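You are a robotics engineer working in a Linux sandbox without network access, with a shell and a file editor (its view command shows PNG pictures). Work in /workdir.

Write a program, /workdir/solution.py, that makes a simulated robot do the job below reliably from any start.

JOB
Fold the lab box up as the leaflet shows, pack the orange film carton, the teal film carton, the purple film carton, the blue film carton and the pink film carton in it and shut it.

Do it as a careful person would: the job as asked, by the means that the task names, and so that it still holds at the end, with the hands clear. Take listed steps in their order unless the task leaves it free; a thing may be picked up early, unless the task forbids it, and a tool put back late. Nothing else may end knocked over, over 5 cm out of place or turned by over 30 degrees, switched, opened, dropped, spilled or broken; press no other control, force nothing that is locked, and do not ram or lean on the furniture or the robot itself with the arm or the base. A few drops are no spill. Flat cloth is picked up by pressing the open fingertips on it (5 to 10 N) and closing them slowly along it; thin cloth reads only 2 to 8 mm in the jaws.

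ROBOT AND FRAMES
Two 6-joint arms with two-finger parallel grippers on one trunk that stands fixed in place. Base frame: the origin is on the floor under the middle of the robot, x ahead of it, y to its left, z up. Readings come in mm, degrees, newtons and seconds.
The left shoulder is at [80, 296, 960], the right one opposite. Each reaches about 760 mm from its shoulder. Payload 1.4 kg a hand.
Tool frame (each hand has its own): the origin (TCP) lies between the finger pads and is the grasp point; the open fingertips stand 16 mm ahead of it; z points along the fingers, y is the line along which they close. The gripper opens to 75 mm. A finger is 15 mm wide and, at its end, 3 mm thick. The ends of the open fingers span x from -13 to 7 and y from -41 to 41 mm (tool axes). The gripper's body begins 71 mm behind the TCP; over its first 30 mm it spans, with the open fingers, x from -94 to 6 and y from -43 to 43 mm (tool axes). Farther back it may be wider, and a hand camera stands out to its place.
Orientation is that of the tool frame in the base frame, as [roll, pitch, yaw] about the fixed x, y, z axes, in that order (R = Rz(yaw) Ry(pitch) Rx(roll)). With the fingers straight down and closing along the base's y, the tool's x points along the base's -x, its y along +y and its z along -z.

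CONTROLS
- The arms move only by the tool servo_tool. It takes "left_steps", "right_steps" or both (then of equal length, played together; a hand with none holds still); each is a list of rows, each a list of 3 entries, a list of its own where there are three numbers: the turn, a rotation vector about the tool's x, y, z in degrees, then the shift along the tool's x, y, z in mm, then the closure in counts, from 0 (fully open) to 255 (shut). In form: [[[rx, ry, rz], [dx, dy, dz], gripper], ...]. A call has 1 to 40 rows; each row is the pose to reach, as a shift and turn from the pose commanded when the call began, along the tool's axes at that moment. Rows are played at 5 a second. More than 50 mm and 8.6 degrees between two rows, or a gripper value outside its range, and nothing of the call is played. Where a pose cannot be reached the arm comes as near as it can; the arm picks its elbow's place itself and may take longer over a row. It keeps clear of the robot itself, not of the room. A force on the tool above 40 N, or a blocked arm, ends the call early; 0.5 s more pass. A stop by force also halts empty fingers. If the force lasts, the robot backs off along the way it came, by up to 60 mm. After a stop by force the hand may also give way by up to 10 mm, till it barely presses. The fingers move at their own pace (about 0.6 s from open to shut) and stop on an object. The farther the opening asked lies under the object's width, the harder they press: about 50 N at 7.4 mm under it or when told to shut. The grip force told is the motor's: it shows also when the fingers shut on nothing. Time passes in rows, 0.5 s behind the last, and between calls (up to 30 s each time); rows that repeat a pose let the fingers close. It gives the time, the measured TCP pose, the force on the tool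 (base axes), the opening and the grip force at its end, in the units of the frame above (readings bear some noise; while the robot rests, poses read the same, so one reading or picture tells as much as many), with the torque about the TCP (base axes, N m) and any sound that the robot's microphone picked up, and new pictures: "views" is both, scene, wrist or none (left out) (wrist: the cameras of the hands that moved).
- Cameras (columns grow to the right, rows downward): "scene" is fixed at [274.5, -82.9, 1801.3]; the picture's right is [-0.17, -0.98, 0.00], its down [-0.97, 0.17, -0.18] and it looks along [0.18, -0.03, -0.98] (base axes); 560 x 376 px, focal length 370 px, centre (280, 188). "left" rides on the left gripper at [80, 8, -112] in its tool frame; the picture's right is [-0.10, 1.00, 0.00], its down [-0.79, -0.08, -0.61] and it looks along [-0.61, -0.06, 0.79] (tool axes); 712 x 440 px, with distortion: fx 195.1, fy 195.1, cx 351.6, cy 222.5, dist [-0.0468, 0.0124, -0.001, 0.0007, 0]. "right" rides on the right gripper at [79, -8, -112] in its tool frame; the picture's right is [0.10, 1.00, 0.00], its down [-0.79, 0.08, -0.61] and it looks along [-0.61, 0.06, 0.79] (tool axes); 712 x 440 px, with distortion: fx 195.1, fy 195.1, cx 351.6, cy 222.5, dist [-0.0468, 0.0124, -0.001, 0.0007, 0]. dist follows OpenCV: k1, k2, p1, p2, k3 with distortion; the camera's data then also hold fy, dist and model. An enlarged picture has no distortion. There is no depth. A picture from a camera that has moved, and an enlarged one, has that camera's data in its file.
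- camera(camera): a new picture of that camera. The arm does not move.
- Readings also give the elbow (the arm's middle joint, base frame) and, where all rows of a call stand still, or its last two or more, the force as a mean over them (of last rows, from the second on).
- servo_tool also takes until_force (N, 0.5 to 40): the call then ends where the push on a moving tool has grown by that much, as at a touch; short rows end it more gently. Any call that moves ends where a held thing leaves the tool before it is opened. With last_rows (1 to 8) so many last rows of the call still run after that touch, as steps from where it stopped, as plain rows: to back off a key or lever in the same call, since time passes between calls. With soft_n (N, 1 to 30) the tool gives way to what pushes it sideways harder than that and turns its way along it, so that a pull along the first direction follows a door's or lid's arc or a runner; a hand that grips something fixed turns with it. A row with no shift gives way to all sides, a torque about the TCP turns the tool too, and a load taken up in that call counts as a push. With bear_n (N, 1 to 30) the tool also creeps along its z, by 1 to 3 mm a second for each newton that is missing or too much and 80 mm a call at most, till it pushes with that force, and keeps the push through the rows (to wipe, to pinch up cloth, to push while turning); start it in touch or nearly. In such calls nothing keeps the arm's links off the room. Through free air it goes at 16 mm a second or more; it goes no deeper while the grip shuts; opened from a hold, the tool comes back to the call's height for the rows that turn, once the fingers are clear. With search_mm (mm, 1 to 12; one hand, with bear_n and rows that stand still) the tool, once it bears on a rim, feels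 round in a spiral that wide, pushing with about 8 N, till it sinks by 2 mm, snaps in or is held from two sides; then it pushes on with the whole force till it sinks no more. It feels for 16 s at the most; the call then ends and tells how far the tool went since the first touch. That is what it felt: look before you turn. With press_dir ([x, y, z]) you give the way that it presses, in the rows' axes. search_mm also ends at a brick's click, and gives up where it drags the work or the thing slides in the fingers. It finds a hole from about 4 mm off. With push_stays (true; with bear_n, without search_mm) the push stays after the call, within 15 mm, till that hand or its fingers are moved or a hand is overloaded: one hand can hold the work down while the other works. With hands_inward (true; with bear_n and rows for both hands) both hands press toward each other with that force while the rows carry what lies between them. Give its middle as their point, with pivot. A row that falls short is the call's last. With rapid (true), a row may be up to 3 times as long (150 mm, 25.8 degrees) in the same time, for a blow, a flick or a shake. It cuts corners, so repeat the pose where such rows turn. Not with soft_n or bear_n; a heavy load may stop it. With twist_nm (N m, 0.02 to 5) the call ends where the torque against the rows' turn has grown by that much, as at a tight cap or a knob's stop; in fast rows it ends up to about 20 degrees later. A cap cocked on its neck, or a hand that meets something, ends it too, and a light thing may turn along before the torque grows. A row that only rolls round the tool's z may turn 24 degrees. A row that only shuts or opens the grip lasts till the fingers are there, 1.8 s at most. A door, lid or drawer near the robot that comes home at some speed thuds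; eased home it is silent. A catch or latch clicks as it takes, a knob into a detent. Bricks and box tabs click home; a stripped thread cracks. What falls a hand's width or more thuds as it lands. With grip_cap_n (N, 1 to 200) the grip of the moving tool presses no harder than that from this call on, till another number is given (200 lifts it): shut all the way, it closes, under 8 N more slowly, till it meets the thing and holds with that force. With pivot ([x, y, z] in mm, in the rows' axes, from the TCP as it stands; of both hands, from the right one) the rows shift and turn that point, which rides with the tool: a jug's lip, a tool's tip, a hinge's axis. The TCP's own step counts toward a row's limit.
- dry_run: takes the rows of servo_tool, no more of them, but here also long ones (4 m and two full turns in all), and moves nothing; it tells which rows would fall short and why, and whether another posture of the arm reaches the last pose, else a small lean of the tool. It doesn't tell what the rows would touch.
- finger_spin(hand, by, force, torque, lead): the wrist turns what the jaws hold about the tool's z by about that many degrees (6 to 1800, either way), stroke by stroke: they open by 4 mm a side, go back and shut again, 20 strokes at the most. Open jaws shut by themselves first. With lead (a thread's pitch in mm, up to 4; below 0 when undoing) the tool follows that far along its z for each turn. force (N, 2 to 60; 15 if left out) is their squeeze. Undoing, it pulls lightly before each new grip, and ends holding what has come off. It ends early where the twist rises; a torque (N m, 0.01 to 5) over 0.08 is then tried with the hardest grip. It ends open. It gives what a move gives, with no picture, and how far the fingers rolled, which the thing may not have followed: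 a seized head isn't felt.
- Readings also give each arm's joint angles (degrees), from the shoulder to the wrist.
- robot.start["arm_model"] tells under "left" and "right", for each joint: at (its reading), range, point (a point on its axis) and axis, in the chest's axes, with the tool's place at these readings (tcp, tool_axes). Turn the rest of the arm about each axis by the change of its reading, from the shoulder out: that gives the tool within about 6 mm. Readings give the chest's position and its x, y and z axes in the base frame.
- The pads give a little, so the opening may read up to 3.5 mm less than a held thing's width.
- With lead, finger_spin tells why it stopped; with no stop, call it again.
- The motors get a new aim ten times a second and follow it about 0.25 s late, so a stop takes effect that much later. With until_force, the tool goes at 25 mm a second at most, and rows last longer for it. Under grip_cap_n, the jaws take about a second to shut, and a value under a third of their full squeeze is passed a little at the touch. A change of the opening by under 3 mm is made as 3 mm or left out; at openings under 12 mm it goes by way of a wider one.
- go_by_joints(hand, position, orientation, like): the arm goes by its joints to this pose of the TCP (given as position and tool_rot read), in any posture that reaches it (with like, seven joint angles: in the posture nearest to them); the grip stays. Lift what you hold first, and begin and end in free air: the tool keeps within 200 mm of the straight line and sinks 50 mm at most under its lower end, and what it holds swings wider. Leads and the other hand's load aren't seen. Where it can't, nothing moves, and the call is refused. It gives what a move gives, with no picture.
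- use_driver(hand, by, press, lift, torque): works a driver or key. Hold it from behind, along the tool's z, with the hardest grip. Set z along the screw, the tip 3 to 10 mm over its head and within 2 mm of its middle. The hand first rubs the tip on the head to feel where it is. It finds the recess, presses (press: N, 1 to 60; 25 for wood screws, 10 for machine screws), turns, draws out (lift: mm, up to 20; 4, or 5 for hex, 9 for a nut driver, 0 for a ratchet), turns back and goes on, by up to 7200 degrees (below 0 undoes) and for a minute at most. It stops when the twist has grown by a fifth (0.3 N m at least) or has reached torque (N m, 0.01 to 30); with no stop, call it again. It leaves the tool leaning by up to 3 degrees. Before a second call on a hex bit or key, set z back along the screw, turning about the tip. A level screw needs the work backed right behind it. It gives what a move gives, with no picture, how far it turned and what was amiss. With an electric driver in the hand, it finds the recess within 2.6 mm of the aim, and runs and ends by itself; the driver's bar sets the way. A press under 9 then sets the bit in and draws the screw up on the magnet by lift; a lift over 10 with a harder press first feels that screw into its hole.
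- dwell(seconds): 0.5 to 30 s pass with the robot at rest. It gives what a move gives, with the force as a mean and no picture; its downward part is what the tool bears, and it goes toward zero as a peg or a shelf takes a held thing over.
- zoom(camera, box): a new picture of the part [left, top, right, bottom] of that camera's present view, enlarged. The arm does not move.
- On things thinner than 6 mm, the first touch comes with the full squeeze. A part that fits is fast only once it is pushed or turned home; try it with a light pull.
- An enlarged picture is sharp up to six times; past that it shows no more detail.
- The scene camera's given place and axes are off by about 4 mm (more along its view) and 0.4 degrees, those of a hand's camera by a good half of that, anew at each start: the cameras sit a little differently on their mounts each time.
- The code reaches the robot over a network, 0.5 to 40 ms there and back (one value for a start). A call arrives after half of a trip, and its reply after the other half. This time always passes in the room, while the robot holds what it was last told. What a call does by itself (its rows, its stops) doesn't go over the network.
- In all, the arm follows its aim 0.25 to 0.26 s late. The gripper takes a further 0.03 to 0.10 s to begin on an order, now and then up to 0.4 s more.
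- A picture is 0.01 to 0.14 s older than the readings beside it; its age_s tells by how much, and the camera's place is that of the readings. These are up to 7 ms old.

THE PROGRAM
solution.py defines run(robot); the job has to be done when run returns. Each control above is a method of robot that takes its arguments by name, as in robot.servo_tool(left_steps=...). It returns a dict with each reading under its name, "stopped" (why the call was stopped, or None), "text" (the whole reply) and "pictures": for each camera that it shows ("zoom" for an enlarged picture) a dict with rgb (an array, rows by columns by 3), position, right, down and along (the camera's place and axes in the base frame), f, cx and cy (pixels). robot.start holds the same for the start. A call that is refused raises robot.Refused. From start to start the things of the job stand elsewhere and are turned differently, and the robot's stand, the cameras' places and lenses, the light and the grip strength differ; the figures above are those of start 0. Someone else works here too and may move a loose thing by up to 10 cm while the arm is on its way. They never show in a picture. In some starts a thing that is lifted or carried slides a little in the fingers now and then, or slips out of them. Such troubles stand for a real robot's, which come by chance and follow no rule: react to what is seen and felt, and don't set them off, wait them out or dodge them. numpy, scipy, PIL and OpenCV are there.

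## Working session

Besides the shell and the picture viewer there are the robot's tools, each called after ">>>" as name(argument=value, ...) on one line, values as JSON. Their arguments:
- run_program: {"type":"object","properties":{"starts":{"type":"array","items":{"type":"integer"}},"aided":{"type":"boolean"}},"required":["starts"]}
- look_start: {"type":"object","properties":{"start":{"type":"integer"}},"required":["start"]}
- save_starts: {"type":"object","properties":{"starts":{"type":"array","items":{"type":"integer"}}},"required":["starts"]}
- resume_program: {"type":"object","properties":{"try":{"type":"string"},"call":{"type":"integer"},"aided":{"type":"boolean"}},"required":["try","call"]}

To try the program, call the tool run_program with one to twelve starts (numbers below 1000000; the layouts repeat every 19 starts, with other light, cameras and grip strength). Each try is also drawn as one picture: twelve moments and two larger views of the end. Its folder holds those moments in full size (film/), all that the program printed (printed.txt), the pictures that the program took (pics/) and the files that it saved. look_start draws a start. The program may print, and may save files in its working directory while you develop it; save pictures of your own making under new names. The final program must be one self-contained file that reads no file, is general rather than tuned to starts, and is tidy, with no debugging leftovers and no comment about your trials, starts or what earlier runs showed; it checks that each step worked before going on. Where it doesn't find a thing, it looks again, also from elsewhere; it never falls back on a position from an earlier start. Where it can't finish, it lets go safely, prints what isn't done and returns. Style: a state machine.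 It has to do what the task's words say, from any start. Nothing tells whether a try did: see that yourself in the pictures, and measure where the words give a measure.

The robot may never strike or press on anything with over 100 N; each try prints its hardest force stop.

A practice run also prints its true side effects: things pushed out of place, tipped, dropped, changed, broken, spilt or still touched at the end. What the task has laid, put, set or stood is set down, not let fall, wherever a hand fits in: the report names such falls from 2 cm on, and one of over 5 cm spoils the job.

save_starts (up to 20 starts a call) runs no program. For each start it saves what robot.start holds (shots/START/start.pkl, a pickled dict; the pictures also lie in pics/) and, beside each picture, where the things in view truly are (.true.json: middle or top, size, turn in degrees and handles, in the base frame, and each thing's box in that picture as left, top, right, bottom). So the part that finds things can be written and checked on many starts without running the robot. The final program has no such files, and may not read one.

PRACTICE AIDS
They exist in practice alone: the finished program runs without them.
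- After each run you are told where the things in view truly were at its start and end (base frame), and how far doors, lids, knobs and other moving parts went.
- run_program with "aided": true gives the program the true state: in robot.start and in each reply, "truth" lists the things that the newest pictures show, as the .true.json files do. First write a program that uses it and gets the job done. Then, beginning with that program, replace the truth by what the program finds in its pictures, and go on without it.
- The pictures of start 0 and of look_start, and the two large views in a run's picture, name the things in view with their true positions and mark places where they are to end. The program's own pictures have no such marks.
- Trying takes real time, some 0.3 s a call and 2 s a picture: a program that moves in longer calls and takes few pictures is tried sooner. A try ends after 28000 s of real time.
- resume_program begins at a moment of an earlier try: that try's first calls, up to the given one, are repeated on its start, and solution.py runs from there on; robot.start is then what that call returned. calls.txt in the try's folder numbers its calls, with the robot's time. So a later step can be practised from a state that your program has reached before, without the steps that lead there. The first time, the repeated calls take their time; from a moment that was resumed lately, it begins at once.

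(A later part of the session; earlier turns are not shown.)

View /workdir/view/fc2.png

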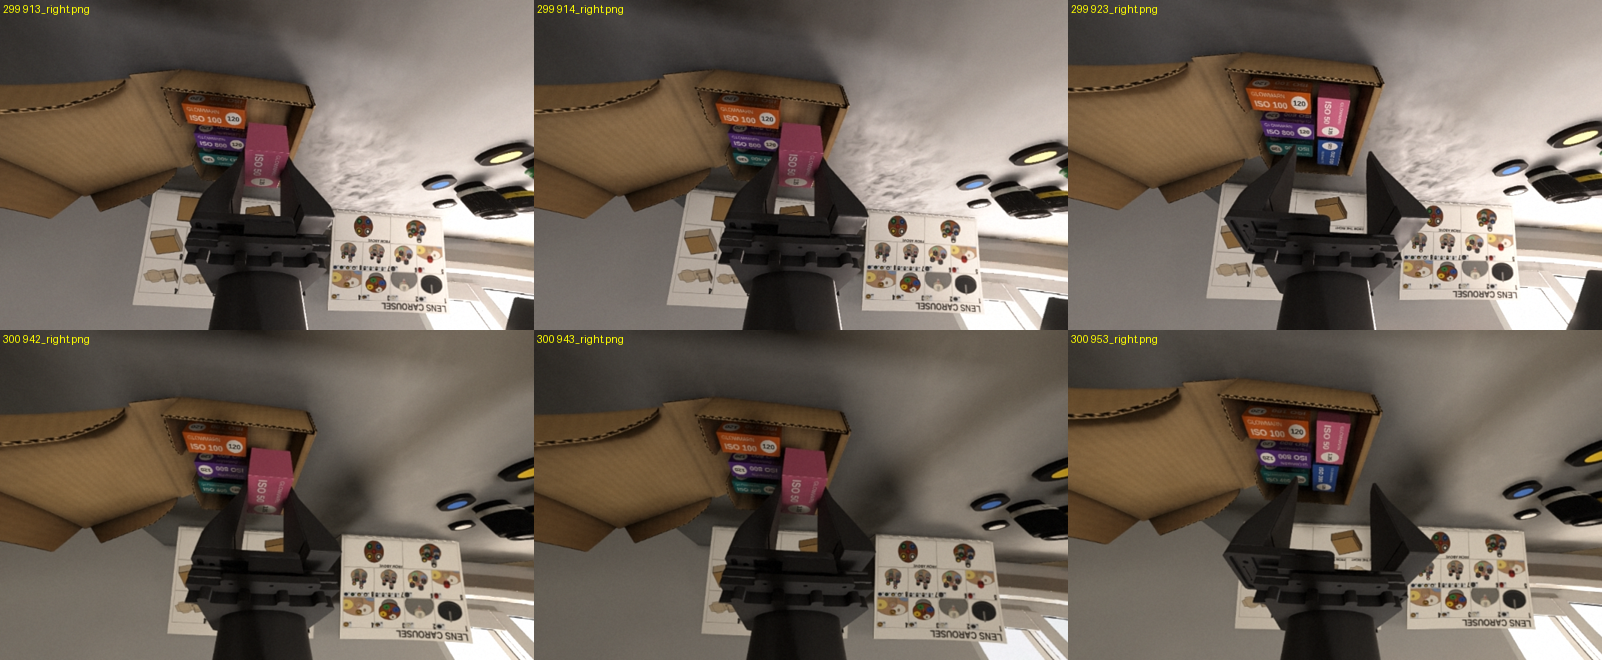

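View /workdir/runs/155_start299/film.png

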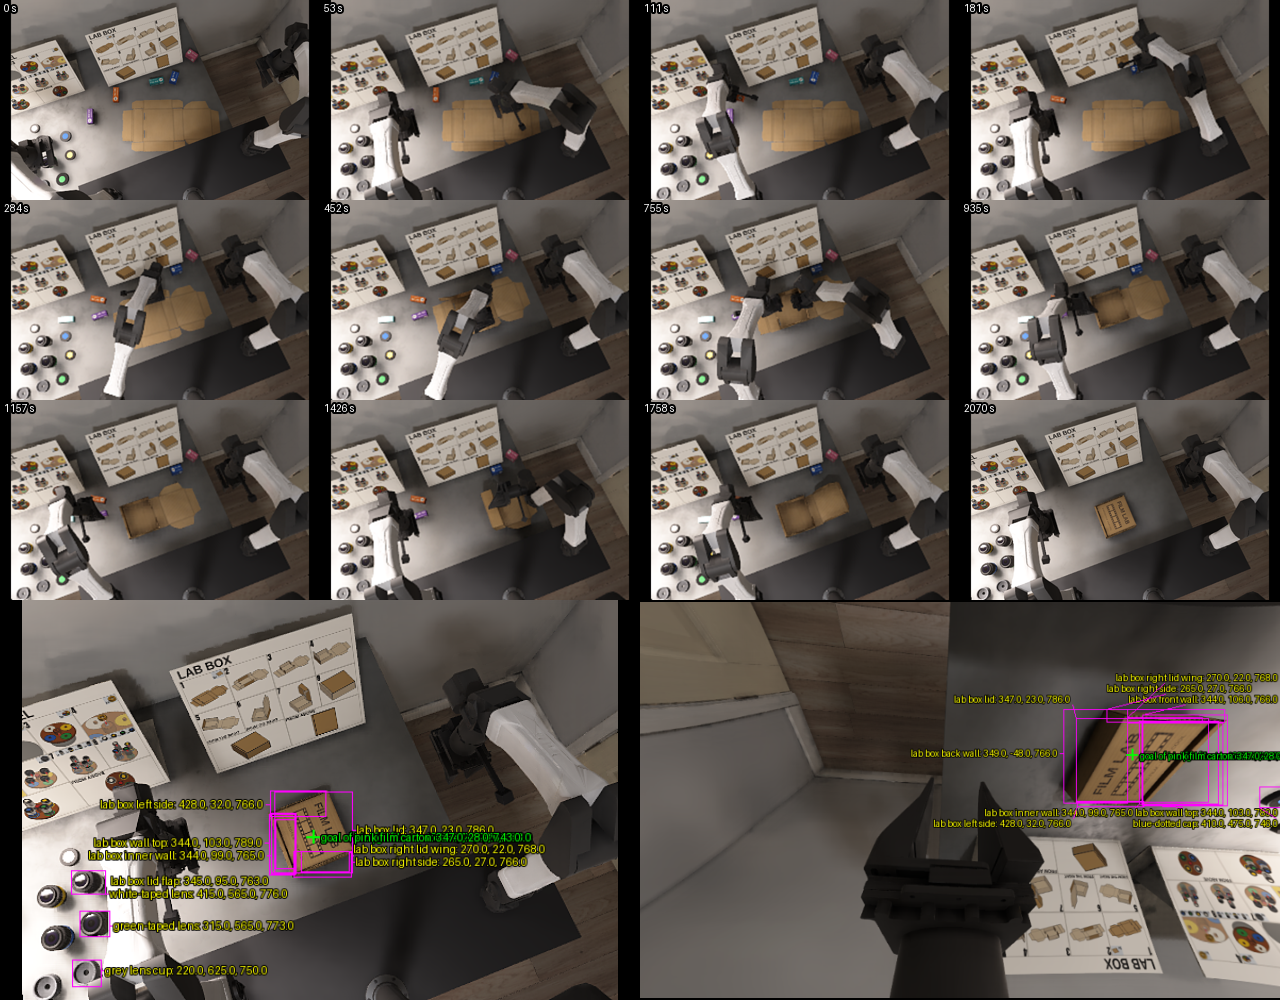

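>>> run_program(starts=[302,303,304,305,306,307,308])

```text
start 302: the program ran to its end; ended at 2141 s after 948 calls; force stops 0; side effects: none; picture: runs/156_start302/film.png
truly, at the start (base frame, mm): lab box middle [349.0, 66.0, 741.0], turned -173.0 degrees; orange film carton middle [577.0, 150.0, 754.0], turned -70.0 degrees; lab box inside top [349.0, 64.0, 743.0], turned -173.0 degrees; teal film carton middle [582.0, 30.0, 754.0], turned -99.0 degrees; purple film carton middle [520.0, 49.0, 754.0], turned -84.0 degrees; blue film carton middle [550.0, -120.0, 758.0], turned -85.0 degrees; pink film carton middle [518.0, -232.0, 758.0], turned 179.0 degrees; lab box front wall middle [337.0, 166.0, 741.0], turned to -0.0 degrees (shut 90.0, open 0.0); lab box wall top middle [334.0, 193.0, 741.0], turned to -0.0 degrees (shut 90.0, open 0.0); lab box right front ear middle [232.0, 155.0, 741.0], turned to -0.0 degrees (shut 90.0, open 0.0); lab box right side middle [244.0, 53.0, 741.0], turned to -0.0 degrees (shut 90.0, open 0.0); lab box inner wall middle [330.0, 220.0, 741.0], turned to 0.0 degrees (shut 90.0, open 0.0); lab box left front ear middle [441.0, 180.0, 741.0], turned to -0.0 degrees (shut 90.0, open 0.0); lab box left side middle [454.0, 79.0, 741.0], turned to -0.0 degrees (shut 90.0, open 0.0); lab box back wall middle [361.0, -34.0, 741.0], turned to -0.0 degrees (shut 90.0, open 0.0); lab box right lid wing middle [279.0, -143.0, 741.0], turned to 0.0 degrees (shut 90.0, open 0.0)
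truly, at the end (base frame, mm): lab box middle [354.0, 21.0, 741.0], turned -178.0 degrees; lab box inside top [355.0, 19.0, 743.0], turned -178.0 degrees; lab box wall top middle [352.0, 95.0, 789.0], turned to 93.5 degrees (shut 90.0, open 0.0); yellow-dotted cap middle [315.0, 475.0, 746.0], turned 90.0 degrees; lab box front wall middle [351.0, 98.0, 766.0], turned to 89.4 degrees (shut 90.0, open 0.0); lab box inner wall middle [352.0, 91.0, 765.0], turned to 85.7 degrees (shut 90.0, open 0.0); blue-dotted cap middle [410.0, 475.0, 746.0], turned 90.0 degrees; lab box lid flap middle [352.0, 86.0, 763.0], turned to 84.5 degrees (shut 90.0, open 0.0); lab box back wall middle [358.0, -56.0, 766.0], turned to 87.6 degrees (shut 90.0, open 0.0); lab box left back ear middle [412.0, -50.0, 766.0], turned to 89.4 degrees (shut 90.0, open 0.0); lab box lid middle [355.0, 14.0, 786.0], turned to 95.1 degrees (shut 90.0, open 0.0); lab box right side middle [273.0, 18.0, 766.0], turned to 89.8 degrees (shut 90.0, open 0.0); lab box right lid wing middle [279.0, 13.0, 768.0], turned to 93.5 degrees (shut 90.0, open 0.0); lab box left side middle [436.0, 24.0, 766.0], turned to 89.7 degrees (shut 90.0, open 0.0); white-dotted cap middle [500.0, 610.0, 746.0], turned 90.0 degrees
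truly, parts that move: lab box front wall turns from 90 (shut) to 0 (open) degrees: -0 at the start, -0.1 to 90.6 on the way, 89.4 at the end; lab box wall top turns from 90 (shut) to 0 (open) degrees: -0 at the start, -0.4 to 95 on the way, 93.5 at the end; lab box right front ear turns from 90 (shut) to 0 (open) degrees: -0 at the start, -25.8 to 140.2 on the way, 89.6 at the end; lab box right side turns from 90 (shut) to 0 (open) degrees: -0 at the start, -0 to 145.4 on the way, 89.8 at the end; lab box inner wall turns from 90 (shut) to 0 (open) degrees: 0 at the start, 0 to 125.6 on the way, 85.7 at the end; lab box left front ear turns from 90 (shut) to 0 (open) degrees: -0 at the start, -29.7 to 138.7 on the way, 89.6 at the end; lab box left side turns from 90 (shut) to 0 (open) degrees: -0 at the start, -0 to 147.1 on the way, 89.7 at the end; lab box back wall turns from 90 (shut) to 0 (open) degrees: -0 at the start, -6.2 to 90.5 on the way, 87.6 at the end
The box is folded, packed and shut.

start 303: the program ran to its end; ended at 2167 s after 941 calls; force stops 0; side effects: none; picture: runs/156_start303/film.png
truly, at the start (base frame, mm): lab box middle [350.0, -60.0, 741.0], turned 163.0 degrees; orange film carton middle [502.0, 275.0, 754.0], turned 11.0 degrees; lab box inside top [349.0, -62.0, 743.0], turned 163.0 degrees; teal film carton middle [492.0, 148.0, 754.0], turned -36.0 degrees; purple film carton middle [585.0, -269.0, 754.0], turned -175.0 degrees; blue film carton middle [547.0, -58.0, 758.0], turned -26.0 degrees; pink film carton middle [540.0, -157.0, 758.0], turned -168.0 degrees; lab box back wall middle [321.0, -156.0, 741.0], turned to -0.0 degrees (shut 90.0, open 0.0); lab box lid middle [293.0,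 -248.0, 741.0], turned to -0.0 degrees (shut 90.0, open 0.0); lab box left back ear middle [422.0, -186.0, 741.0], turned to 0.0 degrees (shut 90.0, open 0.0); lab box left lid wing middle [383.0, -278.0, 741.0], turned to 0.0 degrees (shut 90.0, open 0.0); yellow-dotted cap middle [315.0, 475.0, 746.0], turned 90.0 degrees; green-taped lens middle [315.0, 565.0, 773.0], turned -105.0 degrees; lab box right lid wing middle [201.0, -223.0, 741.0], turned to 0.0 degrees (shut 90.0, open 0.0); lab box right back ear middle [220.0, -125.0, 741.0], turned to 0.0 degrees (shut 90.0, open 0.0); lab box lid flap middle [267.0, -335.0, 741.0], turned to 0.0 degrees (shut 90.0, open 0.0)
truly, at the end (base frame, mm): lab box middle [352.0, 21.0, 741.0], turned -177.0 degrees; lab box inside top [352.0, 19.0, 743.0], turned -177.0 degrees; lab box wall top middle [348.0, 94.0, 789.0], turned to 93.4 degrees (shut 90.0, open 0.0); lab box front wall middle [348.0, 97.0, 766.0], turned to 89.4 degrees (shut 90.0, open 0.0); lab box inner wall middle [348.0, 90.0, 765.0], turned to 85.7 degrees (shut 90.0, open 0.0); blue-dotted cap middle [410.0, 475.0, 746.0], turned 90.0 degrees; lab box lid flap middle [349.0, 86.0, 767.0], turned to 85.9 degrees (shut 90.0, open 0.0); lab box back wall middle [355.0, -57.0, 766.0], turned to 87.5 degrees (shut 90.0, open 0.0); green-taped lens middle [315.0, 565.0, 773.0], turned -105.0 degrees; green-dotted cap middle [220.0, 535.0, 746.0], turned 90.0 degrees; lab box left back ear middle [410.0, -50.0, 766.0], turned to 89.4 degrees (shut 90.0, open 0.0); white-taped lens middle [415.0, 565.0, 776.0], turned -95.0 degrees; lab box lid middle [352.0, 14.0, 788.0], turned to 93.8 degrees (shut 90.0, open 0.0); lab box right side middle [270.0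, 17.0, 766.0], turned to 89.7 degrees (shut 90.0, open 0.0); lab box right lid wing middle [276.0, 13.0, 770.0], turned to 94.4 degrees (shut 90.0, open 0.0); lab box left side middle [433.0, 25.0, 766.0], turned to 89.7 degrees (shut 90.0, open 0.0)
truly, parts that move: lab box back wall turns from 90 (shut) to 0 (open) degrees: -0 at the start, -0.1 to 90.5 on the way, 87.5 at the end; lab box lid turns from 90 (shut) to 0 (open) degrees: -0 at the start, -0.8 to 94.3 on the way, 93.8 at the end; lab box left back ear turns from 90 (shut) to 0 (open) degrees: 0 at the start, -27.9 to 154.5 on the way, 89.4 at the end; lab box left lid wing turns from 90 (shut) to 0 (open) degrees: 0 at the start, 0 to 165.9 on the way, 98.7 at the end; lab box right lid wing turns from 90 (shut) to 0 (open) degrees: 0 at the start, 0 to 159.1 on the way, 94.4 at the end; lab box right back ear turns from 90 (shut) to 0 (open) degrees: 0 at the start, -27.9 to 152.2 on the way, 89.4 at the end; lab box lid flap turns from 90 (shut) to 0 (open) degrees: 0 at the start, 0 to 113 on the way, 85.9 at the end; lab box left side turns from 90 (shut) to 0 (open) degrees: 0 at the start, 0 to 146.7 on the way, 89.7 at the end
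The box is folded, packed and shut.

start 304: the program ran to its end; ended at 2157 s after 943 calls; force stops 0; side effects: none; picture: runs/156_start304/film.png
truly, at the start (base frame, mm): lab box middle [394.0, 88.0, 741.0], turned 159.0 degrees; orange film carton middle [564.0, 309.0, 754.0], turned -103.0 degrees; lab box inside top [393.0, 86.0, 743.0], turned 159.0 degrees; teal film carton middle [630.0, 189.0, 754.0], turned -91.0 degrees; purple film carton middle [604.0, 58.0, 754.0], turned 5.0 degrees; blue film carton middle [562.0, -58.0, 758.0], turned 20.0 degrees; pink film carton middle [727.0, -179.0, 758.0], turned 44.0 degrees; green-dotted cap middle [320.0, 585.0, 746.0], turned 90.0 degrees; green-taped lens middle [415.0, 615.0, 773.0], turned -105.0 degrees; yellow-dotted cap middle [415.0, 525.0, 746.0], turned 90.0 degrees; grey lens cup middle [320.0, 675.0, 750.0], turned 90.0 degrees; lab box right lid wing middle [233.0, -63.0, 741.0], turned to 0.0 degrees (shut 90.0, open 0.0); blue-taped lens middle [415.0, 710.0, 769.0], turned -80.0 degrees; lab box lid middle [323.0, -95.0, 741.0], turned to -0.0 degrees (shut 90.0, open 0.0); lab box right back ear middle [259.0, 33.0, 741.0], turned to 0.0 degrees (shut 90.0, open 0.0); white-taped lens middle [515.0, 615.0, 776.0], turned -95.0 degrees
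truly, at the end (base frame, mm): lab box middle [342.0, 19.0, 741.0], turned -178.0 degrees; lab box inside top [342.0, 17.0, 743.0], turned -178.0 degrees; lab box wall top middle [339.0, 92.0, 789.0], turned to 93.4 degrees (shut 90.0, open 0.0); lab box front wall middle [339.0, 96.0, 766.0], turned to 89.4 degrees (shut 90.0, open 0.0); lab box inner wall middle [339.0, 89.0, 765.0], turned to 85.8 degrees (shut 90.0, open 0.0); lab box lid flap middle [340.0, 84.0, 763.0], turned to 84.6 degrees (shut 90.0, open 0.0); lab box back wall middle [344.0, -59.0, 766.0], turned to 87.5 degrees (shut 90.0, open 0.0); yellow-dotted cap middle [415.0, 525.0, 746.0], turned 90.0 degrees; lab box left back ear middle [399.0, -53.0, 766.0], turned to 89.6 degrees (shut 90.0, open 0.0); lab box lid middle [342.0, 12.0, 786.0], turned to 95.1 degrees (shut 90.0, open 0.0); lab box right side middle [260.0, 16.0, 766.0], turned to 89.8 degrees (shut 90.0, open 0.0); lab box right lid wing middle [265.0, 11.0, 768.0], turned to 90.8 degrees (shut 90.0, open 0.0); lab box left side middle [423.0, 22.0, 766.0], turned to 89.7 degrees (shut 90.0, open 0.0); lab box left lid wing middle [418.0, 17.0, 768.0], turned to 93.0 degrees (shut 90.0, open 0.0); blue-dotted cap middle [510.0, 525.0, 746.0], turned 90.0 degrees; green-taped lens middle [415.0, 615.0, 773.0], turned -105.0 degrees
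truly, parts that move: lab box right lid wing turns from 90 (shut) to 0 (open) degrees: 0 at the start, 0 to 153.4 on the way, 90.8 at the end; lab box lid turns from 90 (shut) to 0 (open) degrees: -0 at the start, -0.8 to 95.1 on the way, 95.1 at the end; lab box right back ear turns from 90 (shut) to 0 (open) degrees: 0 at the start, -27.9 to 152.4 on the way, 89.4 at the end; lab box right front ear turns from 90 (shut) to 0 (open) degrees: -0 at the start, -27.9 to 146.4 on the way, 89.6 at the end; lab box back wall turns from 90 (shut) to 0 (open) degrees: -0 at the start, -0.1 to 90.5 on the way, 87.5 at the end; lab box inner wall turns from 90 (shut) to 0 (open) degrees: 0 at the start, 0 to 130.5 on the way, 85.8 at the end; lab box wall top turns from 90 (shut) to 0 (open) degrees: -0 at the start, -0.4 to 95 on the way, 93.4 at the end; lab box lid flap turns from 90 (shut) to 0 (open) degrees: 0 at the start, 0 to 105.3 on the way, 84.6 at the end
The box is folded, packed and shut.

start 305: the program ran to its end; ended at 2162 s after 966 calls; force stops 0; side effects: none; picture: runs/156_start305/film.png
truly, at the start (base frame, mm): lab box middle [362.0, -31.0, 741.0], turned 170.0 degrees; orange film carton middle [397.0, 204.0, 754.0], turned -136.0 degrees; lab box inside top [362.0, -33.0, 743.0], turned 170.0 degrees; teal film carton middle [584.0, 69.0, 754.0], turned 102.0 degrees; purple film carton middle [585.0, -30.0, 754.0], turned -62.0 degrees; blue film carton middle [531.0, -116.0, 758.0], turned -18.0 degrees; pink film carton middle [530.0, -267.0, 758.0], turned 175.0 degrees; lab box right front ear middle [276.0, 88.0, 741.0], turned to -0.0 degrees (shut 90.0, open 0.0); lab box back wall middle [345.0,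 -131.0, 741.0], turned to -0.0 degrees (shut 90.0, open 0.0); lab box lid middle [328.0, -225.0, 741.0], turned to 0.0 degrees (shut 90.0, open 0.0); lab box wall top middle [384.0, 95.0, 741.0], turned to -0.0 degrees (shut 90.0, open 0.0); lab box front wall middle [380.0, 68.0, 741.0], turned to -0.0 degrees (shut 90.0, open 0.0); lab box inner wall middle [389.0, 121.0, 741.0], turned to 0.0 degrees (shut 90.0, open 0.0); lab box left lid wing middle [422.0, -244.0, 741.0], turned to 0.0 degrees (shut 90.0, open 0.0); lab box left back ear middle [449.0, -148.0, 741.0], turned to 0.0 degrees (shut 90.0, open 0.0); lab box right lid wing middle [234.0, -211.0, 741.0], turned to 0.0 degrees (shut 90.0, open 0.0)
truly, at the end (base frame, mm): lab box middle [356.0, 19.0, 741.0], turned -179.0 degrees; lab box inside top [356.0, 17.0, 743.0], turned -179.0 degrees; yellow-dotted cap middle [365.0, 425.0, 746.0], turned 90.0 degrees; lab box wall top middle [355.0, 92.0, 789.0], turned to 93.6 degrees (shut 90.0, open 0.0); blue-dotted cap middle [460.0, 425.0, 746.0], turned 90.0 degrees; lab box front wall middle [355.0, 95.0, 766.0], turned to 89.4 degrees (shut 90.0, open 0.0); green-dotted cap middle [270.0, 485.0, 746.0], turned 90.0 degrees; green-taped lens middle [365.0, 515.0, 773.0], turned -105.0 degrees; lab box inner wall middle [355.0, 88.0, 765.0], turned to 85.5 degrees (shut 90.0, open 0.0); lab box back wall middle [358.0, -59.0, 766.0], turned to 87.6 degrees (shut 90.0, open 0.0); white-taped lens middle [465.0, 515.0, 776.0], turned -95.0 degrees; lab box left back ear middle [412.0, -54.0, 766.0], turned to 89.4 degrees (shut 90.0, open 0.0); lab box lid middle [356.0, 12.0, 786.0], turned to 95.0 degrees (shut 90.0, open 0.0); lab box right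 side middle [275.0, 17.0, 766.0], turned to 89.8 degrees (shut 90.0, open 0.0); lab box right lid wing middle [281.0, 12.0, 768.0], turned to 94.5 degrees (shut 90.0, open 0.0); lab box left side middle [438.0, 20.0, 766.0], turned to 89.7 degrees (shut 90.0, open 0.0)
truly, parts that move: lab box right front ear turns from 90 (shut) to 0 (open) degrees: -0 at the start, -27.9 to 144.9 on the way, 89.6 at the end; lab box back wall turns from 90 (shut) to 0 (open) degrees: -0 at the start, -0.1 to 90.5 on the way, 87.6 at the end; lab box lid turns from 90 (shut) to 0 (open) degrees: 0 at the start, -0.8 to 95 on the way, 95 at the end; lab box wall top turns from 90 (shut) to 0 (open) degrees: -0 at the start, -0.1 to 96.9 on the way, 93.6 at the end; lab box front wall turns from 90 (shut) to 0 (open) degrees: -0 at the start, -0.1 to 90.6 on the way, 89.4 at the end; lab box inner wall turns from 90 (shut) to 0 (open) degrees: 0 at the start, 0 to 109.2 on the way, 85.5 at the end; lab box left lid wing turns from 90 (shut) to 0 (open) degrees: 0 at the start, 0 to 166.2 on the way, 98.8 at the end; lab box left back ear turns from 90 (shut) to 0 (open) degrees: 0 at the start, -32.1 to 153.8 on the way, 89.4 at the end
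The box is folded, packed and shut.

start 306: the program ran to its end; ended at 2238 s after 1000 calls; force stops 0; side effects: none; picture: runs/156_start306/film.png
truly, at the start (base frame, mm): lab box middle [422.0, -67.0, 741.0], turned 167.0 degrees; orange film carton middle [570.0, 229.0, 754.0], turned -51.0 degrees; lab box inside top [422.0, -69.0, 743.0], turned 167.0 degrees; teal film carton middle [655.0, 147.0, 754.0], turned 85.0 degrees; purple film carton middle [631.0, 18.0, 754.0], turned 16.0 degrees; blue film carton middle [610.0, -171.0, 758.0], turned -50.0 degrees; pink film carton middle [720.0, -283.0, 758.0], turned -173.0 degrees; green-dotted cap middle [320.0, 485.0, 746.0], turned 90.0 degrees; green-taped lens middle [415.0, 515.0, 773.0], turned -105.0 degrees; lab box right back ear middle [297.0, -141.0, 741.0], turned to 0.0 degrees (shut 90.0, open 0.0); grey lens cup middle [320.0, 575.0, 750.0], turned 90.0 degrees; lab box right lid wing middle [285.0, -240.0, 741.0], turned to 0.0 degrees (shut 90.0, open 0.0); yellow-dotted cap middle [415.0, 425.0, 746.0], turned 90.0 degrees; lab box back wall middle [400.0, -165.0, 741.0], turned to -0.0 degrees (shut 90.0, open 0.0); lab box right side middle [319.0, -43.0, 741.0], turned to 0.0 degrees (shut 90.0, open 0.0); lab box lid middle [379.0, -258.0, 741.0], turned to 0.0 degrees (shut 90.0, open 0.0)
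truly, at the end (base frame, mm): lab box middle [352.0, 27.0, 741.0], turned -177.0 degrees; yellow-dotted cap middle [415.0, 425.0, 746.0], turned 90.0 degrees; lab box wall top middle [349.0, 100.0, 789.0], turned to 92.7 degrees (shut 90.0, open 0.0); lab box front wall middle [348.0, 104.0, 766.0], turned to 89.4 degrees (shut 90.0, open 0.0); green-dotted cap middle [320.0, 485.0, 746.0], turned 90.0 degrees; lab box inner wall middle [349.0, 97.0, 766.0], turned to 86.5 degrees (shut 90.0, open 0.0); green-taped lens middle [415.0, 515.0, 773.0], turned -105.0 degrees; blue-dotted cap middle [510.0, 425.0, 746.0], turned 90.0 degrees; lab box back wall middle [356.0, -51.0, 766.0], turned to 87.6 degrees (shut 90.0, open 0.0); lab box lid middle [352.0, 20.0, 786.0], turned to 95.1 degrees (shut 90.0, open 0.0); lab box left back ear middle [410.0, -44.0, 765.0], turned to 89.4 degrees (shut 90.0, open 0.0); lab box right side middle [271.0, 23.0, 766.0], turned to 89.7 degrees (shut 90.0, open 0.0); lab box right lid wing middle [276.0, 18.0, 768.0], turned to 92.4 degrees (shut 90.0, open 0.0); white-taped lens middle [515.0, 515.0, 776.0], turned -95.0 degrees; grey lens cup middle [320.0, 575.0, 750.0], turned 90.0 degrees; lab box left side middle [433.0, 31.0, 766.0], turned to 90.2 degrees (shut 90.0, open 0.0)
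truly, parts that move: lab box right back ear turns from 90 (shut) to 0 (open) degrees: 0 at the start, -25.2 to 152.8 on the way, 89.4 at the end; lab box right lid wing turns from 90 (shut) to 0 (open) degrees: 0 at the start, 0 to 155.8 on the way, 92.4 at the end; lab box back wall turns from 90 (shut) to 0 (open) degrees: -0 at the start, -0.1 to 90.5 on the way, 87.6 at the end; lab box right side turns from 90 (shut) to 0 (open) degrees: 0 at the start, 0 to 145.2 on the way, 89.7 at the end; lab box lid turns from 90 (shut) to 0 (open) degrees: 0 at the start, -0.7 to 95.1 on the way, 95.1 at the end; lab box lid flap turns from 90 (shut) to 0 (open) degrees: 0 at the start, 0 to 104.8 on the way, 84.5 at the end; lab box left lid wing turns from 90 (shut) to 0 (open) degrees: 0 at the start, 0 to 159.3 on the way, 94.7 at the end; lab box right front ear turns from 90 (shut) to 0 (open) degrees: -0 at the start, -25.2 to 143.1 on the way, 89.6 at the end
The box is folded, packed and shut.

start 307: the program ran to its end; ended at 2206 s after 969 calls; force stops 1, the hardest at 40 N; side effects: none; picture: runs/156_start307/film.png
truly, at the start (base frame, mm): lab box middle [376.0, -61.0, 741.0], turned 152.0 degrees; orange film carton middle [604.0, 83.0, 754.0], turned 18.0 degrees; lab box inside top [376.0, -63.0, 743.0], turned 152.0 degrees; teal film carton middle [483.0, 250.0, 754.0], turned 126.0 degrees; purple film carton middle [548.0, -154.0, 754.0], turned 103.0 degrees; blue film carton middle [506.0, -279.0, 758.0], turned -110.0 degrees; pink film carton middle [624.0, -52.0, 758.0], turned 89.0 degrees; lab box right front ear middle [331.0, 79.0, 741.0], turned to -0.0 degrees (shut 90.0, open 0.0); lab box lid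 middle [285.0, -235.0, 741.0], turned to 0.0 degrees (shut 90.0, open 0.0); lab box back wall middle [329.0, -150.0, 741.0], turned to -0.0 degrees (shut 90.0, open 0.0); lab box right side middle [283.0, -12.0, 741.0], turned to 0.0 degrees (shut 90.0, open 0.0); lab box left lid wing middle [368.0, -282.0, 741.0], turned to 0.0 degrees (shut 90.0, open 0.0); lab box wall top middle [436.0, 52.0, 741.0], turned to -0.0 degrees (shut 90.0, open 0.0); lab box inner wall middle [449.0, 76.0, 741.0], turned to 0.0 degrees (shut 90.0, open 0.0); lab box front wall middle [423.0, 28.0, 741.0], turned to -0.0 degrees (shut 90.0, open 0.0); lab box left back ear middle [423.0, -199.0, 741.0], turned to 0.0 degrees (shut 90.0, open 0.0)
truly, at the end (base frame, mm): lab box middle [342.0, 24.0, 741.0], turned -180.0 degrees; lab box inside top [342.0, 23.0, 743.0], turned -180.0 degrees; yellow-dotted cap middle [365.0, 425.0, 746.0], turned 90.0 degrees; lab box wall top middle [342.0, 98.0, 789.0], turned to 93.3 degrees (shut 90.0, open 0.0); lab box front wall middle [342.0, 101.0, 766.0], turned to 89.4 degrees (shut 90.0, open 0.0); blue-dotted cap middle [460.0, 425.0, 746.0], turned 90.0 degrees; lab box right front ear middle [289.0, 98.0, 766.0], turned to 89.6 degrees (shut 90.0, open 0.0); lab box inner wall middle [342.0, 94.0, 765.0], turned to 85.8 degrees (shut 90.0, open 0.0); lab box back wall middle [342.0, -53.0, 766.0], turned to 87.6 degrees (shut 90.0, open 0.0); white-taped lens middle [465.0, 515.0, 776.0], turned -95.0 degrees; lab box left back ear middle [397.0, -49.0, 766.0], turned to 89.7 degrees (shut 90.0, open 0.0); lab box lid middle [342.0, 17.0, 786.0], turned to 94.9 degrees (shut 90.0, open 0.0); lab box right side middle [260.0, 24.0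, 766.0], turned to 89.8 degrees (shut 90.0, open 0.0); lab box right lid wing middle [266.0, 19.0, 768.0], turned to 92.1 degrees (shut 90.0, open 0.0); lab box left side middle [424.0, 24.0, 766.0], turned to 89.7 degrees (shut 90.0, open 0.0); white-dotted cap middle [550.0, 560.0, 746.0], turned 90.0 degrees
truly, parts that move: lab box right front ear turns from 90 (shut) to 0 (open) degrees: -0 at the start, -25.6 to 149.1 on the way, 89.6 at the end; lab box lid turns from 90 (shut) to 0 (open) degrees: 0 at the start, -0.7 to 95 on the way, 94.9 at the end; lab box back wall turns from 90 (shut) to 0 (open) degrees: -0 at the start, -0.1 to 90.5 on the way, 87.6 at the end; lab box right side turns from 90 (shut) to 0 (open) degrees: 0 at the start, 0 to 145.3 on the way, 89.8 at the end; lab box left lid wing turns from 90 (shut) to 0 (open) degrees: 0 at the start, 0 to 160.4 on the way, 95.4 at the end; lab box wall top turns from 90 (shut) to 0 (open) degrees: -0 at the start, -0.4 to 95 on the way, 93.3 at the end; lab box inner wall turns from 90 (shut) to 0 (open) degrees: 0 at the start, 0 to 131.2 on the way, 85.8 at the end; lab box front wall turns from 90 (shut) to 0 (open) degrees: -0 at the start, -0.1 to 90.6 on the way, 89.4 at the end
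The box is folded, packed and shut.

start 308: the program ran to its end; ended at 2222 s after 980 calls; force stops 1, the hardest at 40 N; side effects: none; picture: runs/156_start308/film.png
truly, at the start (base frame, mm): lab box middle [332.0, 152.0, 741.0], turned -179.0 degrees; orange film carton middle [531.0, 87.0, 754.0], turned 21.0 degrees; lab box inside top [332.0, 151.0, 743.0], turned -179.0 degrees; teal film carton middle [627.0, 211.0, 754.0], turned -11.0 degrees; purple film carton middle [522.0, 15.0, 754.0], turned -11.0 degrees; blue film carton middle [504.0, -87.0, 758.0], turned -10.0 degrees; pink film carton middle [524.0, -216.0, 758.0], turned 40.0 degrees; lab box lid flap middle [335.0, -135.0, 741.0], turned to 0.0 degrees (shut 90.0, open 0.0); lab box front wall middle [331.0, 253.0, 741.0], turned to -0.0 degrees (shut 90.0, open 0.0); lab box lid middle [334.0, -44.0, 741.0], turned to 0.0 degrees (shut 90.0, open 0.0); lab box wall top middle [330.0, 280.0, 741.0], turned to -0.0 degrees (shut 90.0, open 0.0); lab box left front ear middle [436.0, 256.0, 741.0], turned to -0.0 degrees (shut 90.0, open 0.0); lab box right lid wing middle [239.0, -48.0, 741.0], turned to 0.0 degrees (shut 90.0, open 0.0); lab box inner wall middle [330.0, 307.0, 741.0], turned to 0.0 degrees (shut 90.0, open 0.0); lab box left side middle [437.0, 154.0, 741.0], turned to -0.0 degrees (shut 90.0, open 0.0); lab box left lid wing middle [430.0, -46.0, 741.0], turned to 0.0 degrees (shut 90.0, open 0.0)
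truly, at the end (base frame, mm): lab box middle [345.0, 21.0, 741.0], turned -179.0 degrees; lab box inside top [345.0, 19.0, 743.0], turned -179.0 degrees; lab box wall top middle [343.0, 95.0, 789.0], turned to 93.6 degrees (shut 90.0, open 0.0); yellow-dotted cap middle [315.0, 475.0, 746.0], turned 90.0 degrees; lab box front wall middle [343.0, 98.0, 766.0], turned to 89.4 degrees (shut 90.0, open 0.0); lab box inner wall middle [343.0, 91.0, 765.0], turned to 85.6 degrees (shut 90.0, open 0.0); blue-dotted cap middle [410.0, 475.0, 746.0], turned 90.0 degrees; lab box back wall middle [347.0, -57.0, 766.0], turned to 87.6 degrees (shut 90.0, open 0.0); green-taped lens middle [315.0, 565.0, 773.0], turned -105.0 degrees; lab box left back ear middle [402.0, -51.0, 766.0], turned to 89.4 degrees (shut 90.0, open 0.0); green-dotted cap middle [220.0, 535.0, 746.0], turned 90.0 degrees; lab box lid middle [345.0, 14.0, 786.0], turned to 95.1 degrees (shut 90.0, open 0.0); lab box right side middle [264.0, 19.0, 766.0], turned to 89.7 degrees (shut 90.0, open 0.0); lab box right lid wing middle [269.0, 14.0, 768.0], turned to 91.3 degrees (shut 90.0, open 0.0); lab box left side middle [427.0, 23.0, 766.0], turned to 89.7 degrees (shut 90.0, open 0.0); grey lens cup middle [220.0, 625.0, 750.0], turned 90.0 degrees
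truly, parts that move: lab box lid flap turns from 90 (shut) to 0 (open) degrees: 0 at the start, 0 to 104.9 on the way, 84.5 at the end; lab box front wall turns from 90 (shut) to 0 (open) degrees: -0 at the start, -0.1 to 90.6 on the way, 89.4 at the end; lab box lid turns from 90 (shut) to 0 (open) degrees: 0 at the start, -0.6 to 95.1 on the way, 95.1 at the end; lab box wall top turns from 90 (shut) to 0 (open) degrees: -0 at the start, -0.3 to 95 on the way, 93.6 at the end; lab box left front ear turns from 90 (shut) to 0 (open) degrees: -0 at the start, -28.5 to 136.7 on the way, 89.6 at the end; lab box right lid wing turns from 90 (shut) to 0 (open) degrees: 0 at the start, 0 to 153.8 on the way, 91.3 at the end; lab box inner wall turns from 90 (shut) to 0 (open) degrees: 0 at the start, 0 to 125.2 on the way, 85.6 at the end; lab box left side turns from 90 (shut) to 0 (open) degrees: -0 at the start, -0 to 146.9 on the way, 89.7 at the end
The box is folded, packed and shut.
```

```bash
cd /workdir && wc -l src/[a-z]_*.py && cat src/z_job.py && sed -n 1,40p solution.py && grep -nE "open\(|print\(|truth|import |np\.save|imwrite|imread|pickle" solution.py
```

```text
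   157 src/a_geom.py
   126 src/b_model.py
    41 src/c_picture.py
    34 src/d_tips.py
   163 src/e_fit.py
   203 src/f_motion.py
   198 src/g_sight.py
    96 src/h_cartons.py
   430 src/k_fold.py
   369 src/m_pack.py
   291 src/z_job.py
  2108 total


# ---------------------------------------------------------------- the job, as a state machine

# Where the box lies for each step, so that the hands get at it.
BLANK_AT, TRAY_AT, BACK_WALL_AT = (346, 45), (390, 40), (335, 36)
LID_AT, FAR_WING_AT, PACK_AT = (364, 100), (325, 100), (345, 20)
# Where the box and the hands come lower than a carton's top while the box is folded, as x and y ranges.
WORK_AREAS = (((150, 510), (-265, 230)), ((150, 530), (-110, 130)), ((150, 565), (-80, 60)),
              ((230, 420), (230, 360)), ((150, 300), (-380, 0)))
# The left hand's places and turns for close views of the blank.
CLOSE_VIEWS = (((390, 70, 830), (0, -75)), ((350, 170, 850), (40, 0)),
               ((340, 110, 860), (15, 60)), ((330, 110, 880), (0, -20, 30)))
OPEN_BOX = {"floor": 0, "back": 35, "lid": 0, "flap": 60}   # the creases that are not square while it is packed


class Job:
    """Each state does one step, checks it and names the next state. After trouble it is entered anew."""

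    def __init__(self, robot):
        self.rig = Rig(robot)
        self.sight = Sight(self.rig)
        self.folder, self.packer = Folder(self.rig, self.sight), Packer(self.rig, self.sight)

    def run(self, state="survey"):
        troubles, reason = 0, "it took too many steps"
        for _ in range(90):
            try:
                state, troubles = getattr(self, state)(), 0
            except Trouble as trouble:
                troubles, reason = troubles + 1, trouble
                self.withdraw()
            if state == "done":
                print("The box is folded, packed and shut.")
                return
            if troubles == 4:
                break
        self.withdraw()
        print(f"Not done: '{state.replace('_', ' ')}' and all that follows it, because {reason}.")

    def withdraw(self):
        """Put down what is held, let go of the box and take both hands away."""
        with suppress(Trouble):
            self.packer.unload()
        for hand in sorted(HANDS, key=lambda hand: -self.rig.arms[hand].aim.force[2]):
            arm = self.rig.arms[hand]
            for _ in range(3):
                with suppress(Trouble):
                    self.rig.move(hand, *[Aim.of(arm.pose, arm.opening + 14 * (arm.grip > 3 and arm.opening > 1))] * 4,
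                                  grip_cap_n=200)
                    self.rig.rest(hand, self.packer.clear_height())
                    break

    def survey(self):
        """Find the blank and the cartons, and learn each arm's errors from views of the blank."""
        rig, sight, views = self.rig, self.sight, []
        for hand in HANDS:
            rig.jump(hand, pose(DOWN, (300, 300 * SIDE[hand], 980)))
        for hand in HANDS:
            overview, *others = self.packer.survey_aims(hand)
            for aim in (overview, *others):
                rig.travel(hand, aim)
                if sight.look(hand, moved=0, turned_by=180):
                    views.append(sight.last)
                    break
            else:
                raise Trouble("the blank is not to be seen")
            self.measure_mount(hand)
            closer = [Aim(np.eye(4), np.multiply(place, (1, SIDE[hand], 1)), tilt(hand, *turn), WIDEST)
                      for place, turn in CLOSE_VIEWS]
            for aim in closer + others:
                rig.travel(hand, aim)
                if sight.look(hand, moved=0):
                    views.append(sight.last)
            rig.rest(hand)
        views = [(view, sight.redone(view, state)) for view, state in views]
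        self.packer.search([(view.picture, view.camera(state)) for view, state in views])
        self.packer.table = TableMap(views, panel_corners(sight.state),
                                     [corners_of(*item) for item in self.packer.cartons.items()])
        return "clear_space"

    def measure_mount(self, hand):
        """Find the camera's place on the hand from its view of the fingertips over the card."""
        arm, found = self.rig.arms[hand], []
        for along in ((90, 60, 20) if hand == "left" else (-190, -150, -60)):
            x, y, _ = apply(self.sight.box, (20, along, 0))
            T = Aim(np.eye(4), (max(x - 45, 290), y, TABLE + 65), np.eye(3), WIDEST).pose
            self.rig.travel(hand, Aim.of(arm.raised(T, 0), WIDEST), 60)
            picture = Picture(self.rig.call("zoom", camera=hand, box=[275, 155, 430, 250])["pictures"]["zoom"])
            mount = mount_from_fingertips(picture, arm.mount, WIDEST)
            if mount is not None and np.linalg.norm(mount - arm.mount) < 10:
                found.append(mount)
        if found:
            arm.mount = np.median(found, axis=0)

    def spot(self, place, hand):
        """A place for the box, shifted for a hand that works close to the robot's body and is not where it reads."""
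        return place[0] + 0.7 * self.sight.state[OFFSET[hand]][6], place[1]

    def blank_on_its_way(self):
        steps = np.repeat([self.sight.state], 8, axis=0)
        steps[:, PLACE] = np.linspace(self.sight.state[PLACE], (*BLANK_AT, 0), 8)
        return footprint([np.vstack(panel_corners(state)) for state in steps])

    def clear_space(self):
        """Move the cartons that lie where the box is to be folded, and those that it would put out of reach.
        A carton for which its hand finds no room is laid in the middle, for the other hand."""
        packer, open_box = self.packer, self.sight.state.copy()
        open_box[PLACE], open_box[ANGLES] = (*PACK_AT, 0), [OPEN_BOX.get(name, 90) for name in PANELS]
        barred = footprint([list(product(*area)) for area in WORK_AREAS]) | widened(self.blank_on_its_way(), 10)
        middle = footprint([list(product((300, 450), (-80, 80)))])
        packer.search()
        in_the_way = [name for name, T in packer.cartons.items() if (footprint([corners_of(name, T)]) & barred).any()]
        awkward = [name for name, T in packer.cartons.items() if not packer.handy(name, open_box)(T)]
        aside = widened(barred, 8)
        if (any(packer.move(name, cells, open_box) for cells in (aside, ~middle) for name in in_the_way)
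                or any(packer.move(name, aside, open_box) for name in awkward)
                or any(packer.drag(name) for name in awkward + in_the_way)):
            return "clear_space"
        if in_the_way:
            packer.lost.update(in_the_way)
            raise Trouble("there is no room to fold the box")
        return "place_blank"

    def place_blank(self):
        return "fold_sides" if self.folder.slide(*BLANK_AT) else "clear_space"

    def fold_sides(self):
        """Each side in turn is slid to where the hands get at it, worked up off the table and creased."""
        folder = self.folder
        for name, place, pinned in (("far side", BLANK_AT, (-8, 50, CARD)),
                                    ("near side", self.spot(TRAY_AT, "left"), (25, 58, CARD))):
            flat = folder.angle(name) <= LIFTED
            if folder.angle(name) > 78:
                continue
            if folder.slide(*place, tolerance=7 if flat else 12):
                self.rig.rest("right")
                if flat:
                    folder.lift("left", name)
                else:
                    folder.hold("left", pinned, 36, -90, 25)
                    folder.set_crease(name, 81, 156, folder.lay_over)
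            return "fold_sides"
        return "fold_ears" if folder.slide(*self.spot(TRAY_AT, "left"), tolerance=10) else "fold_sides"

    def fold_ears(self):
        folder = self.folder
        for hand, holder, end in (("right", "left", "back"), ("left", "right", "front")):
            self.rig.rest(hand)
            folder.hold(holder, (-4, 50 * SIDE[holder], CARD), 33, -90)
            for name, top in ((f"far {end} ear", 130), (f"near {end} ear", 138)):
                folder.set_crease(name, 78, top, folder.swing_ear)
        for name in ("far side", "near side"):
            folder.set_crease(name, 82, 106, folder.nudge_side)
        return "roll_front_wall"

    def roll_front_wall(self):
        """The right hand still pins the box down, unless a stop has ended that."""
        folder, loose = self.folder, {"front": (10, 96)}
        flat = folder.angle("front") < 20
        folder.inspect("left", "front", None if flat else loose)
        folder.lift("left", "inner", 11)
        if not self.rig.arms["right"].aim.force.any():
            if flat:
                folder.slide(*self.spot(TRAY_AT, "left"), tolerance=15)
            folder.hold("right", (-4, -50, CARD), 33, -90)
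            folder.inspect("left", "front")
        clicks = self.rig.clicks
        folder.roll_front()
        folder.press_tabs(clicks)
        if self.rig.clicks > clicks:
            self.sight.expect({"rim": 88, "inner": 92})
        folder.inspect("left", "front", loose)
        if folder.angle("front") < 82:
            raise Trouble("the tabs do not hold")
        self.sight.locked = {"front": 88.5, "rim": 88, "inner": 91, "far side": 89.5, "near side": 89.5,
                             "far front ear": 90, "near front ear": 90}
        return "seat_tabs"

    def seat_tabs(self):
        self.rig.rest("left")
        self.rig.rest("right")
        self.folder.press_rim()
        return "square_back_ears"

    def square_back_ears(self):
        """The sides are firm now. The back wall can rise only if the ears are out of its way."""
        folder, ears = self.folder, ("far back ear", "near back ear")
        folder.hold("left", (0, 68, 49), 45, 0, 18)
        folder.inspect("right", "tray", {name: about(folder.angle(name), 20, 20) for name in ears})
        for name, top in zip(ears, (133, 142)):
            folder.set_crease(name, 86, top, folder.swing_ear)
        return "lift_edges"

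    def lift_edges(self):
        """While the lid still lies flat, work the edges of its wings and flap off the table."""
        folder = self.folder
        for place, names in ((FAR_WING_AT, ["far wing"]), (LID_AT, ["near wing", "flap"])):
            if any(folder.angle(name) <= LIFTED for name in names):
                folder.carry(*self.spot(place, "right"))
                self.rig.rest("left")
                folder.inspect("right", "flap")
                for name in names:
                    folder.lift("right", name)
        return "raise_back_wall"

    def crease_back_wall(self, place):
        """Each grip on the front wall eases its tabs a little, so they are pressed home again."""
        folder = self.folder
        folder.see_open_lid()
        folder.carry(*place)
        folder.tip_tray()
        folder.see_open_lid()
        if folder.angle("back") < 25:
            raise Trouble("the back wall does not stay up")
        folder.press_rim()

    def raise_back_wall(self):
        self.crease_back_wall(BACK_WALL_AT)
        return "fold_flap_and_near_wing"

    def fold_on_lid(self, place, *panels):
        """With the box rocked onto its lid, fold panels: name, least angle at rest and first angle to bend to."""
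        folder = self.folder
        folder.see_open_lid()
        folder.carry(*self.spot(place, "right"))
        folder.rock_back()
        for panel in panels:
            folder.set_crease(*panel, folder.lay_over)
        folder.rock_forward()

    def fold_flap_and_near_wing(self):
        self.fold_on_lid(LID_AT, ("flap", 58, 119), ("near wing", 86, 149))
        return "fold_far_wing"

    def fold_far_wing(self):
        self.fold_on_lid(FAR_WING_AT, ("far wing", 91, 155))
        return "place_box"

    def place_box(self):
        """The back wall has given way under the tray's weight; it has to back the ears up against the cartons."""
        self.crease_back_wall(PACK_AT)
        self.folder.see_open_lid()
        return "pack"

    def pack(self):
        """Pack one carton, the long ones first; or else lay it, or a neighbour, where it can be packed from."""
        packer = self.packer
        packer.search()
        left = [name for name in CARTONS if name not in packer.packed]
        if not left:
            return "shut"
        due = [name for name in left if CARTONS[name][0] == CARTONS[left[0]][0]]
        near = [name for name in left
                if any(distance(packer.cartons[name], packer.cartons[other]) < 130 for other in due)]
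        barred = widened(footprint(panel_corners(self.sight.state)), 30)
        if (any(packer.pack(name) for name in due) or any(packer.drag(name) for name in due)
                or any(packer.move(name, barred, self.sight.state) for name in sorted(near, key=packer.handled.count))):
            return "pack"
        packer.lost.update(left)
        raise Trouble("a carton is out of reach")

    def shut(self):
        self.rig.rest("right", OVER_LID)
        aimed = self.folder.bring_lid_over()
        if not any(self.folder.tuck_flap(aimed) for _ in range(3)):
            raise Trouble("the flap does not go in")
        self.folder.press_lid()
        return "check_lid"

    def check_lid(self):
        folder = self.folder
        self.rig.rest("right", OVER_LID)
        self.rig.travel("left", folder.aim("left", *folder.VIEWS["left"]["flap"]))
        self.sight.expect({"flap": 55})
        lid = folder.see_lid(back=(34, 88), lid=(35, 98))
        if lid > 72:
            lid = folder.see_lid(lid=(70, 98), flap=(45, 85))
        self.rig.rest("left")
        if lid > 88.5:
            return "done"
        if lid < 72:
            return "shut"
        self.rig.travel("right", folder.on_lid(90, 90, 20, 74, off=60), OVER_LID)
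        folder.press_lid()
        folder.unhook_flap()
        raise Trouble("the lid does not stay shut")


def run(robot):
    Job(robot).run()
"""Folds the lab box from its flat blank, packs the five film cartons in it and shuts it.

A model of the box is fitted to the hand cameras' pictures. It gives the box's place, the angle of
each crease and the errors of both arms. The state machine, Job, is at the end of the file.
Lengths are in mm, angles in degrees and forces in N.
"""

from contextlib import suppress
from itertools import islice, product

import cv2
import numpy as np
from scipy.ndimage import binary_opening
from scipy.optimize import least_squares
from scipy.spatial import ConvexHull
from scipy.spatial.transform import Rotation

TABLE = 740.0
HANDS = ("left", "right")
SIDE = {"left": 1, "right": -1}


# ---------------------------------------------------------------- poses and arm kinematics

def rot(axis, degrees):
    c, s = np.cos(np.radians(degrees)), np.sin(np.radians(degrees))
    return np.array({"x": [[1, 0, 0], [0, c, -s], [0, s, c]],
                     "y": [[c, 0, s], [0, 1, 0], [-s, 0, c]],
                     "z": [[c, -s, 0], [s, c, 0], [0, 0, 1]]}[axis], float)


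def pose(rotation=np.eye(3), position=(0, 0, 0)):
    T = np.eye(4)
    T[:3, :3], T[:3, 3] = rotation, position
    return T


def shift(x, y, z):
    return pose(position=(x, y, z))

8:from contextlib import suppress
9:from itertools import islice, product
11:import cv2
12:import numpy as np
13:from scipy.ndimage import binary_opening
14:from scipy.optimize import least_squares
15:from scipy.spatial import ConvexHull
16:from scipy.spatial.transform import Rotation
742:def footprint(shapes, corner=GRID[0, 0], size=GRID.shape[:2]):
764:        shape = footprint(shadows, state[PLACE] - 100 * CELL, (201, 201))
783:            shown = ~widened(~shown | footprint(blank), 12)
797:                gap = widened(footprint(cartons) & (past > 5 * CELL), 20).any(1)
801:        clutter = (contrast > 0.4 * count + 0.2) & ~widened(off, 20) & ~widened(footprint(blank + cartons), 35)
1567:        others = footprint([corners_of(other, T) for other, T in self.cartons.items() if other != name])
1570:            shape = footprint([corners_of(name, pose(rot("z", yaw)))], np.full(2, -12 * CELL), (25, 25))
1615:        ways = [way for way in sorted(ways, key=ahead.dot) if self.table.top[footprint([[T[:3, 3] + way]])].any()]
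1851:                print("The box is folded, packed and shut.")
1856:        print(f"Not done: '{state.replace('_', ' ')}' and all that follows it, because {reason}.")
1920:        return footprint([np.vstack(panel_corners(state)) for state in steps])
1927:        barred = footprint([list(product(*area)) for area in WORK_AREAS]) | widened(self.blank_on_its_way(), 10)
1928:        middle = footprint([list(product((300, 450), (-80, 80)))])
1930:        in_the_way = [name for name, T in packer.cartons.items() if (footprint([corners_of(name, T)]) & barred).any()]
2073:        barred = widened(footprint(panel_corners(self.sight.state)), 30)
```

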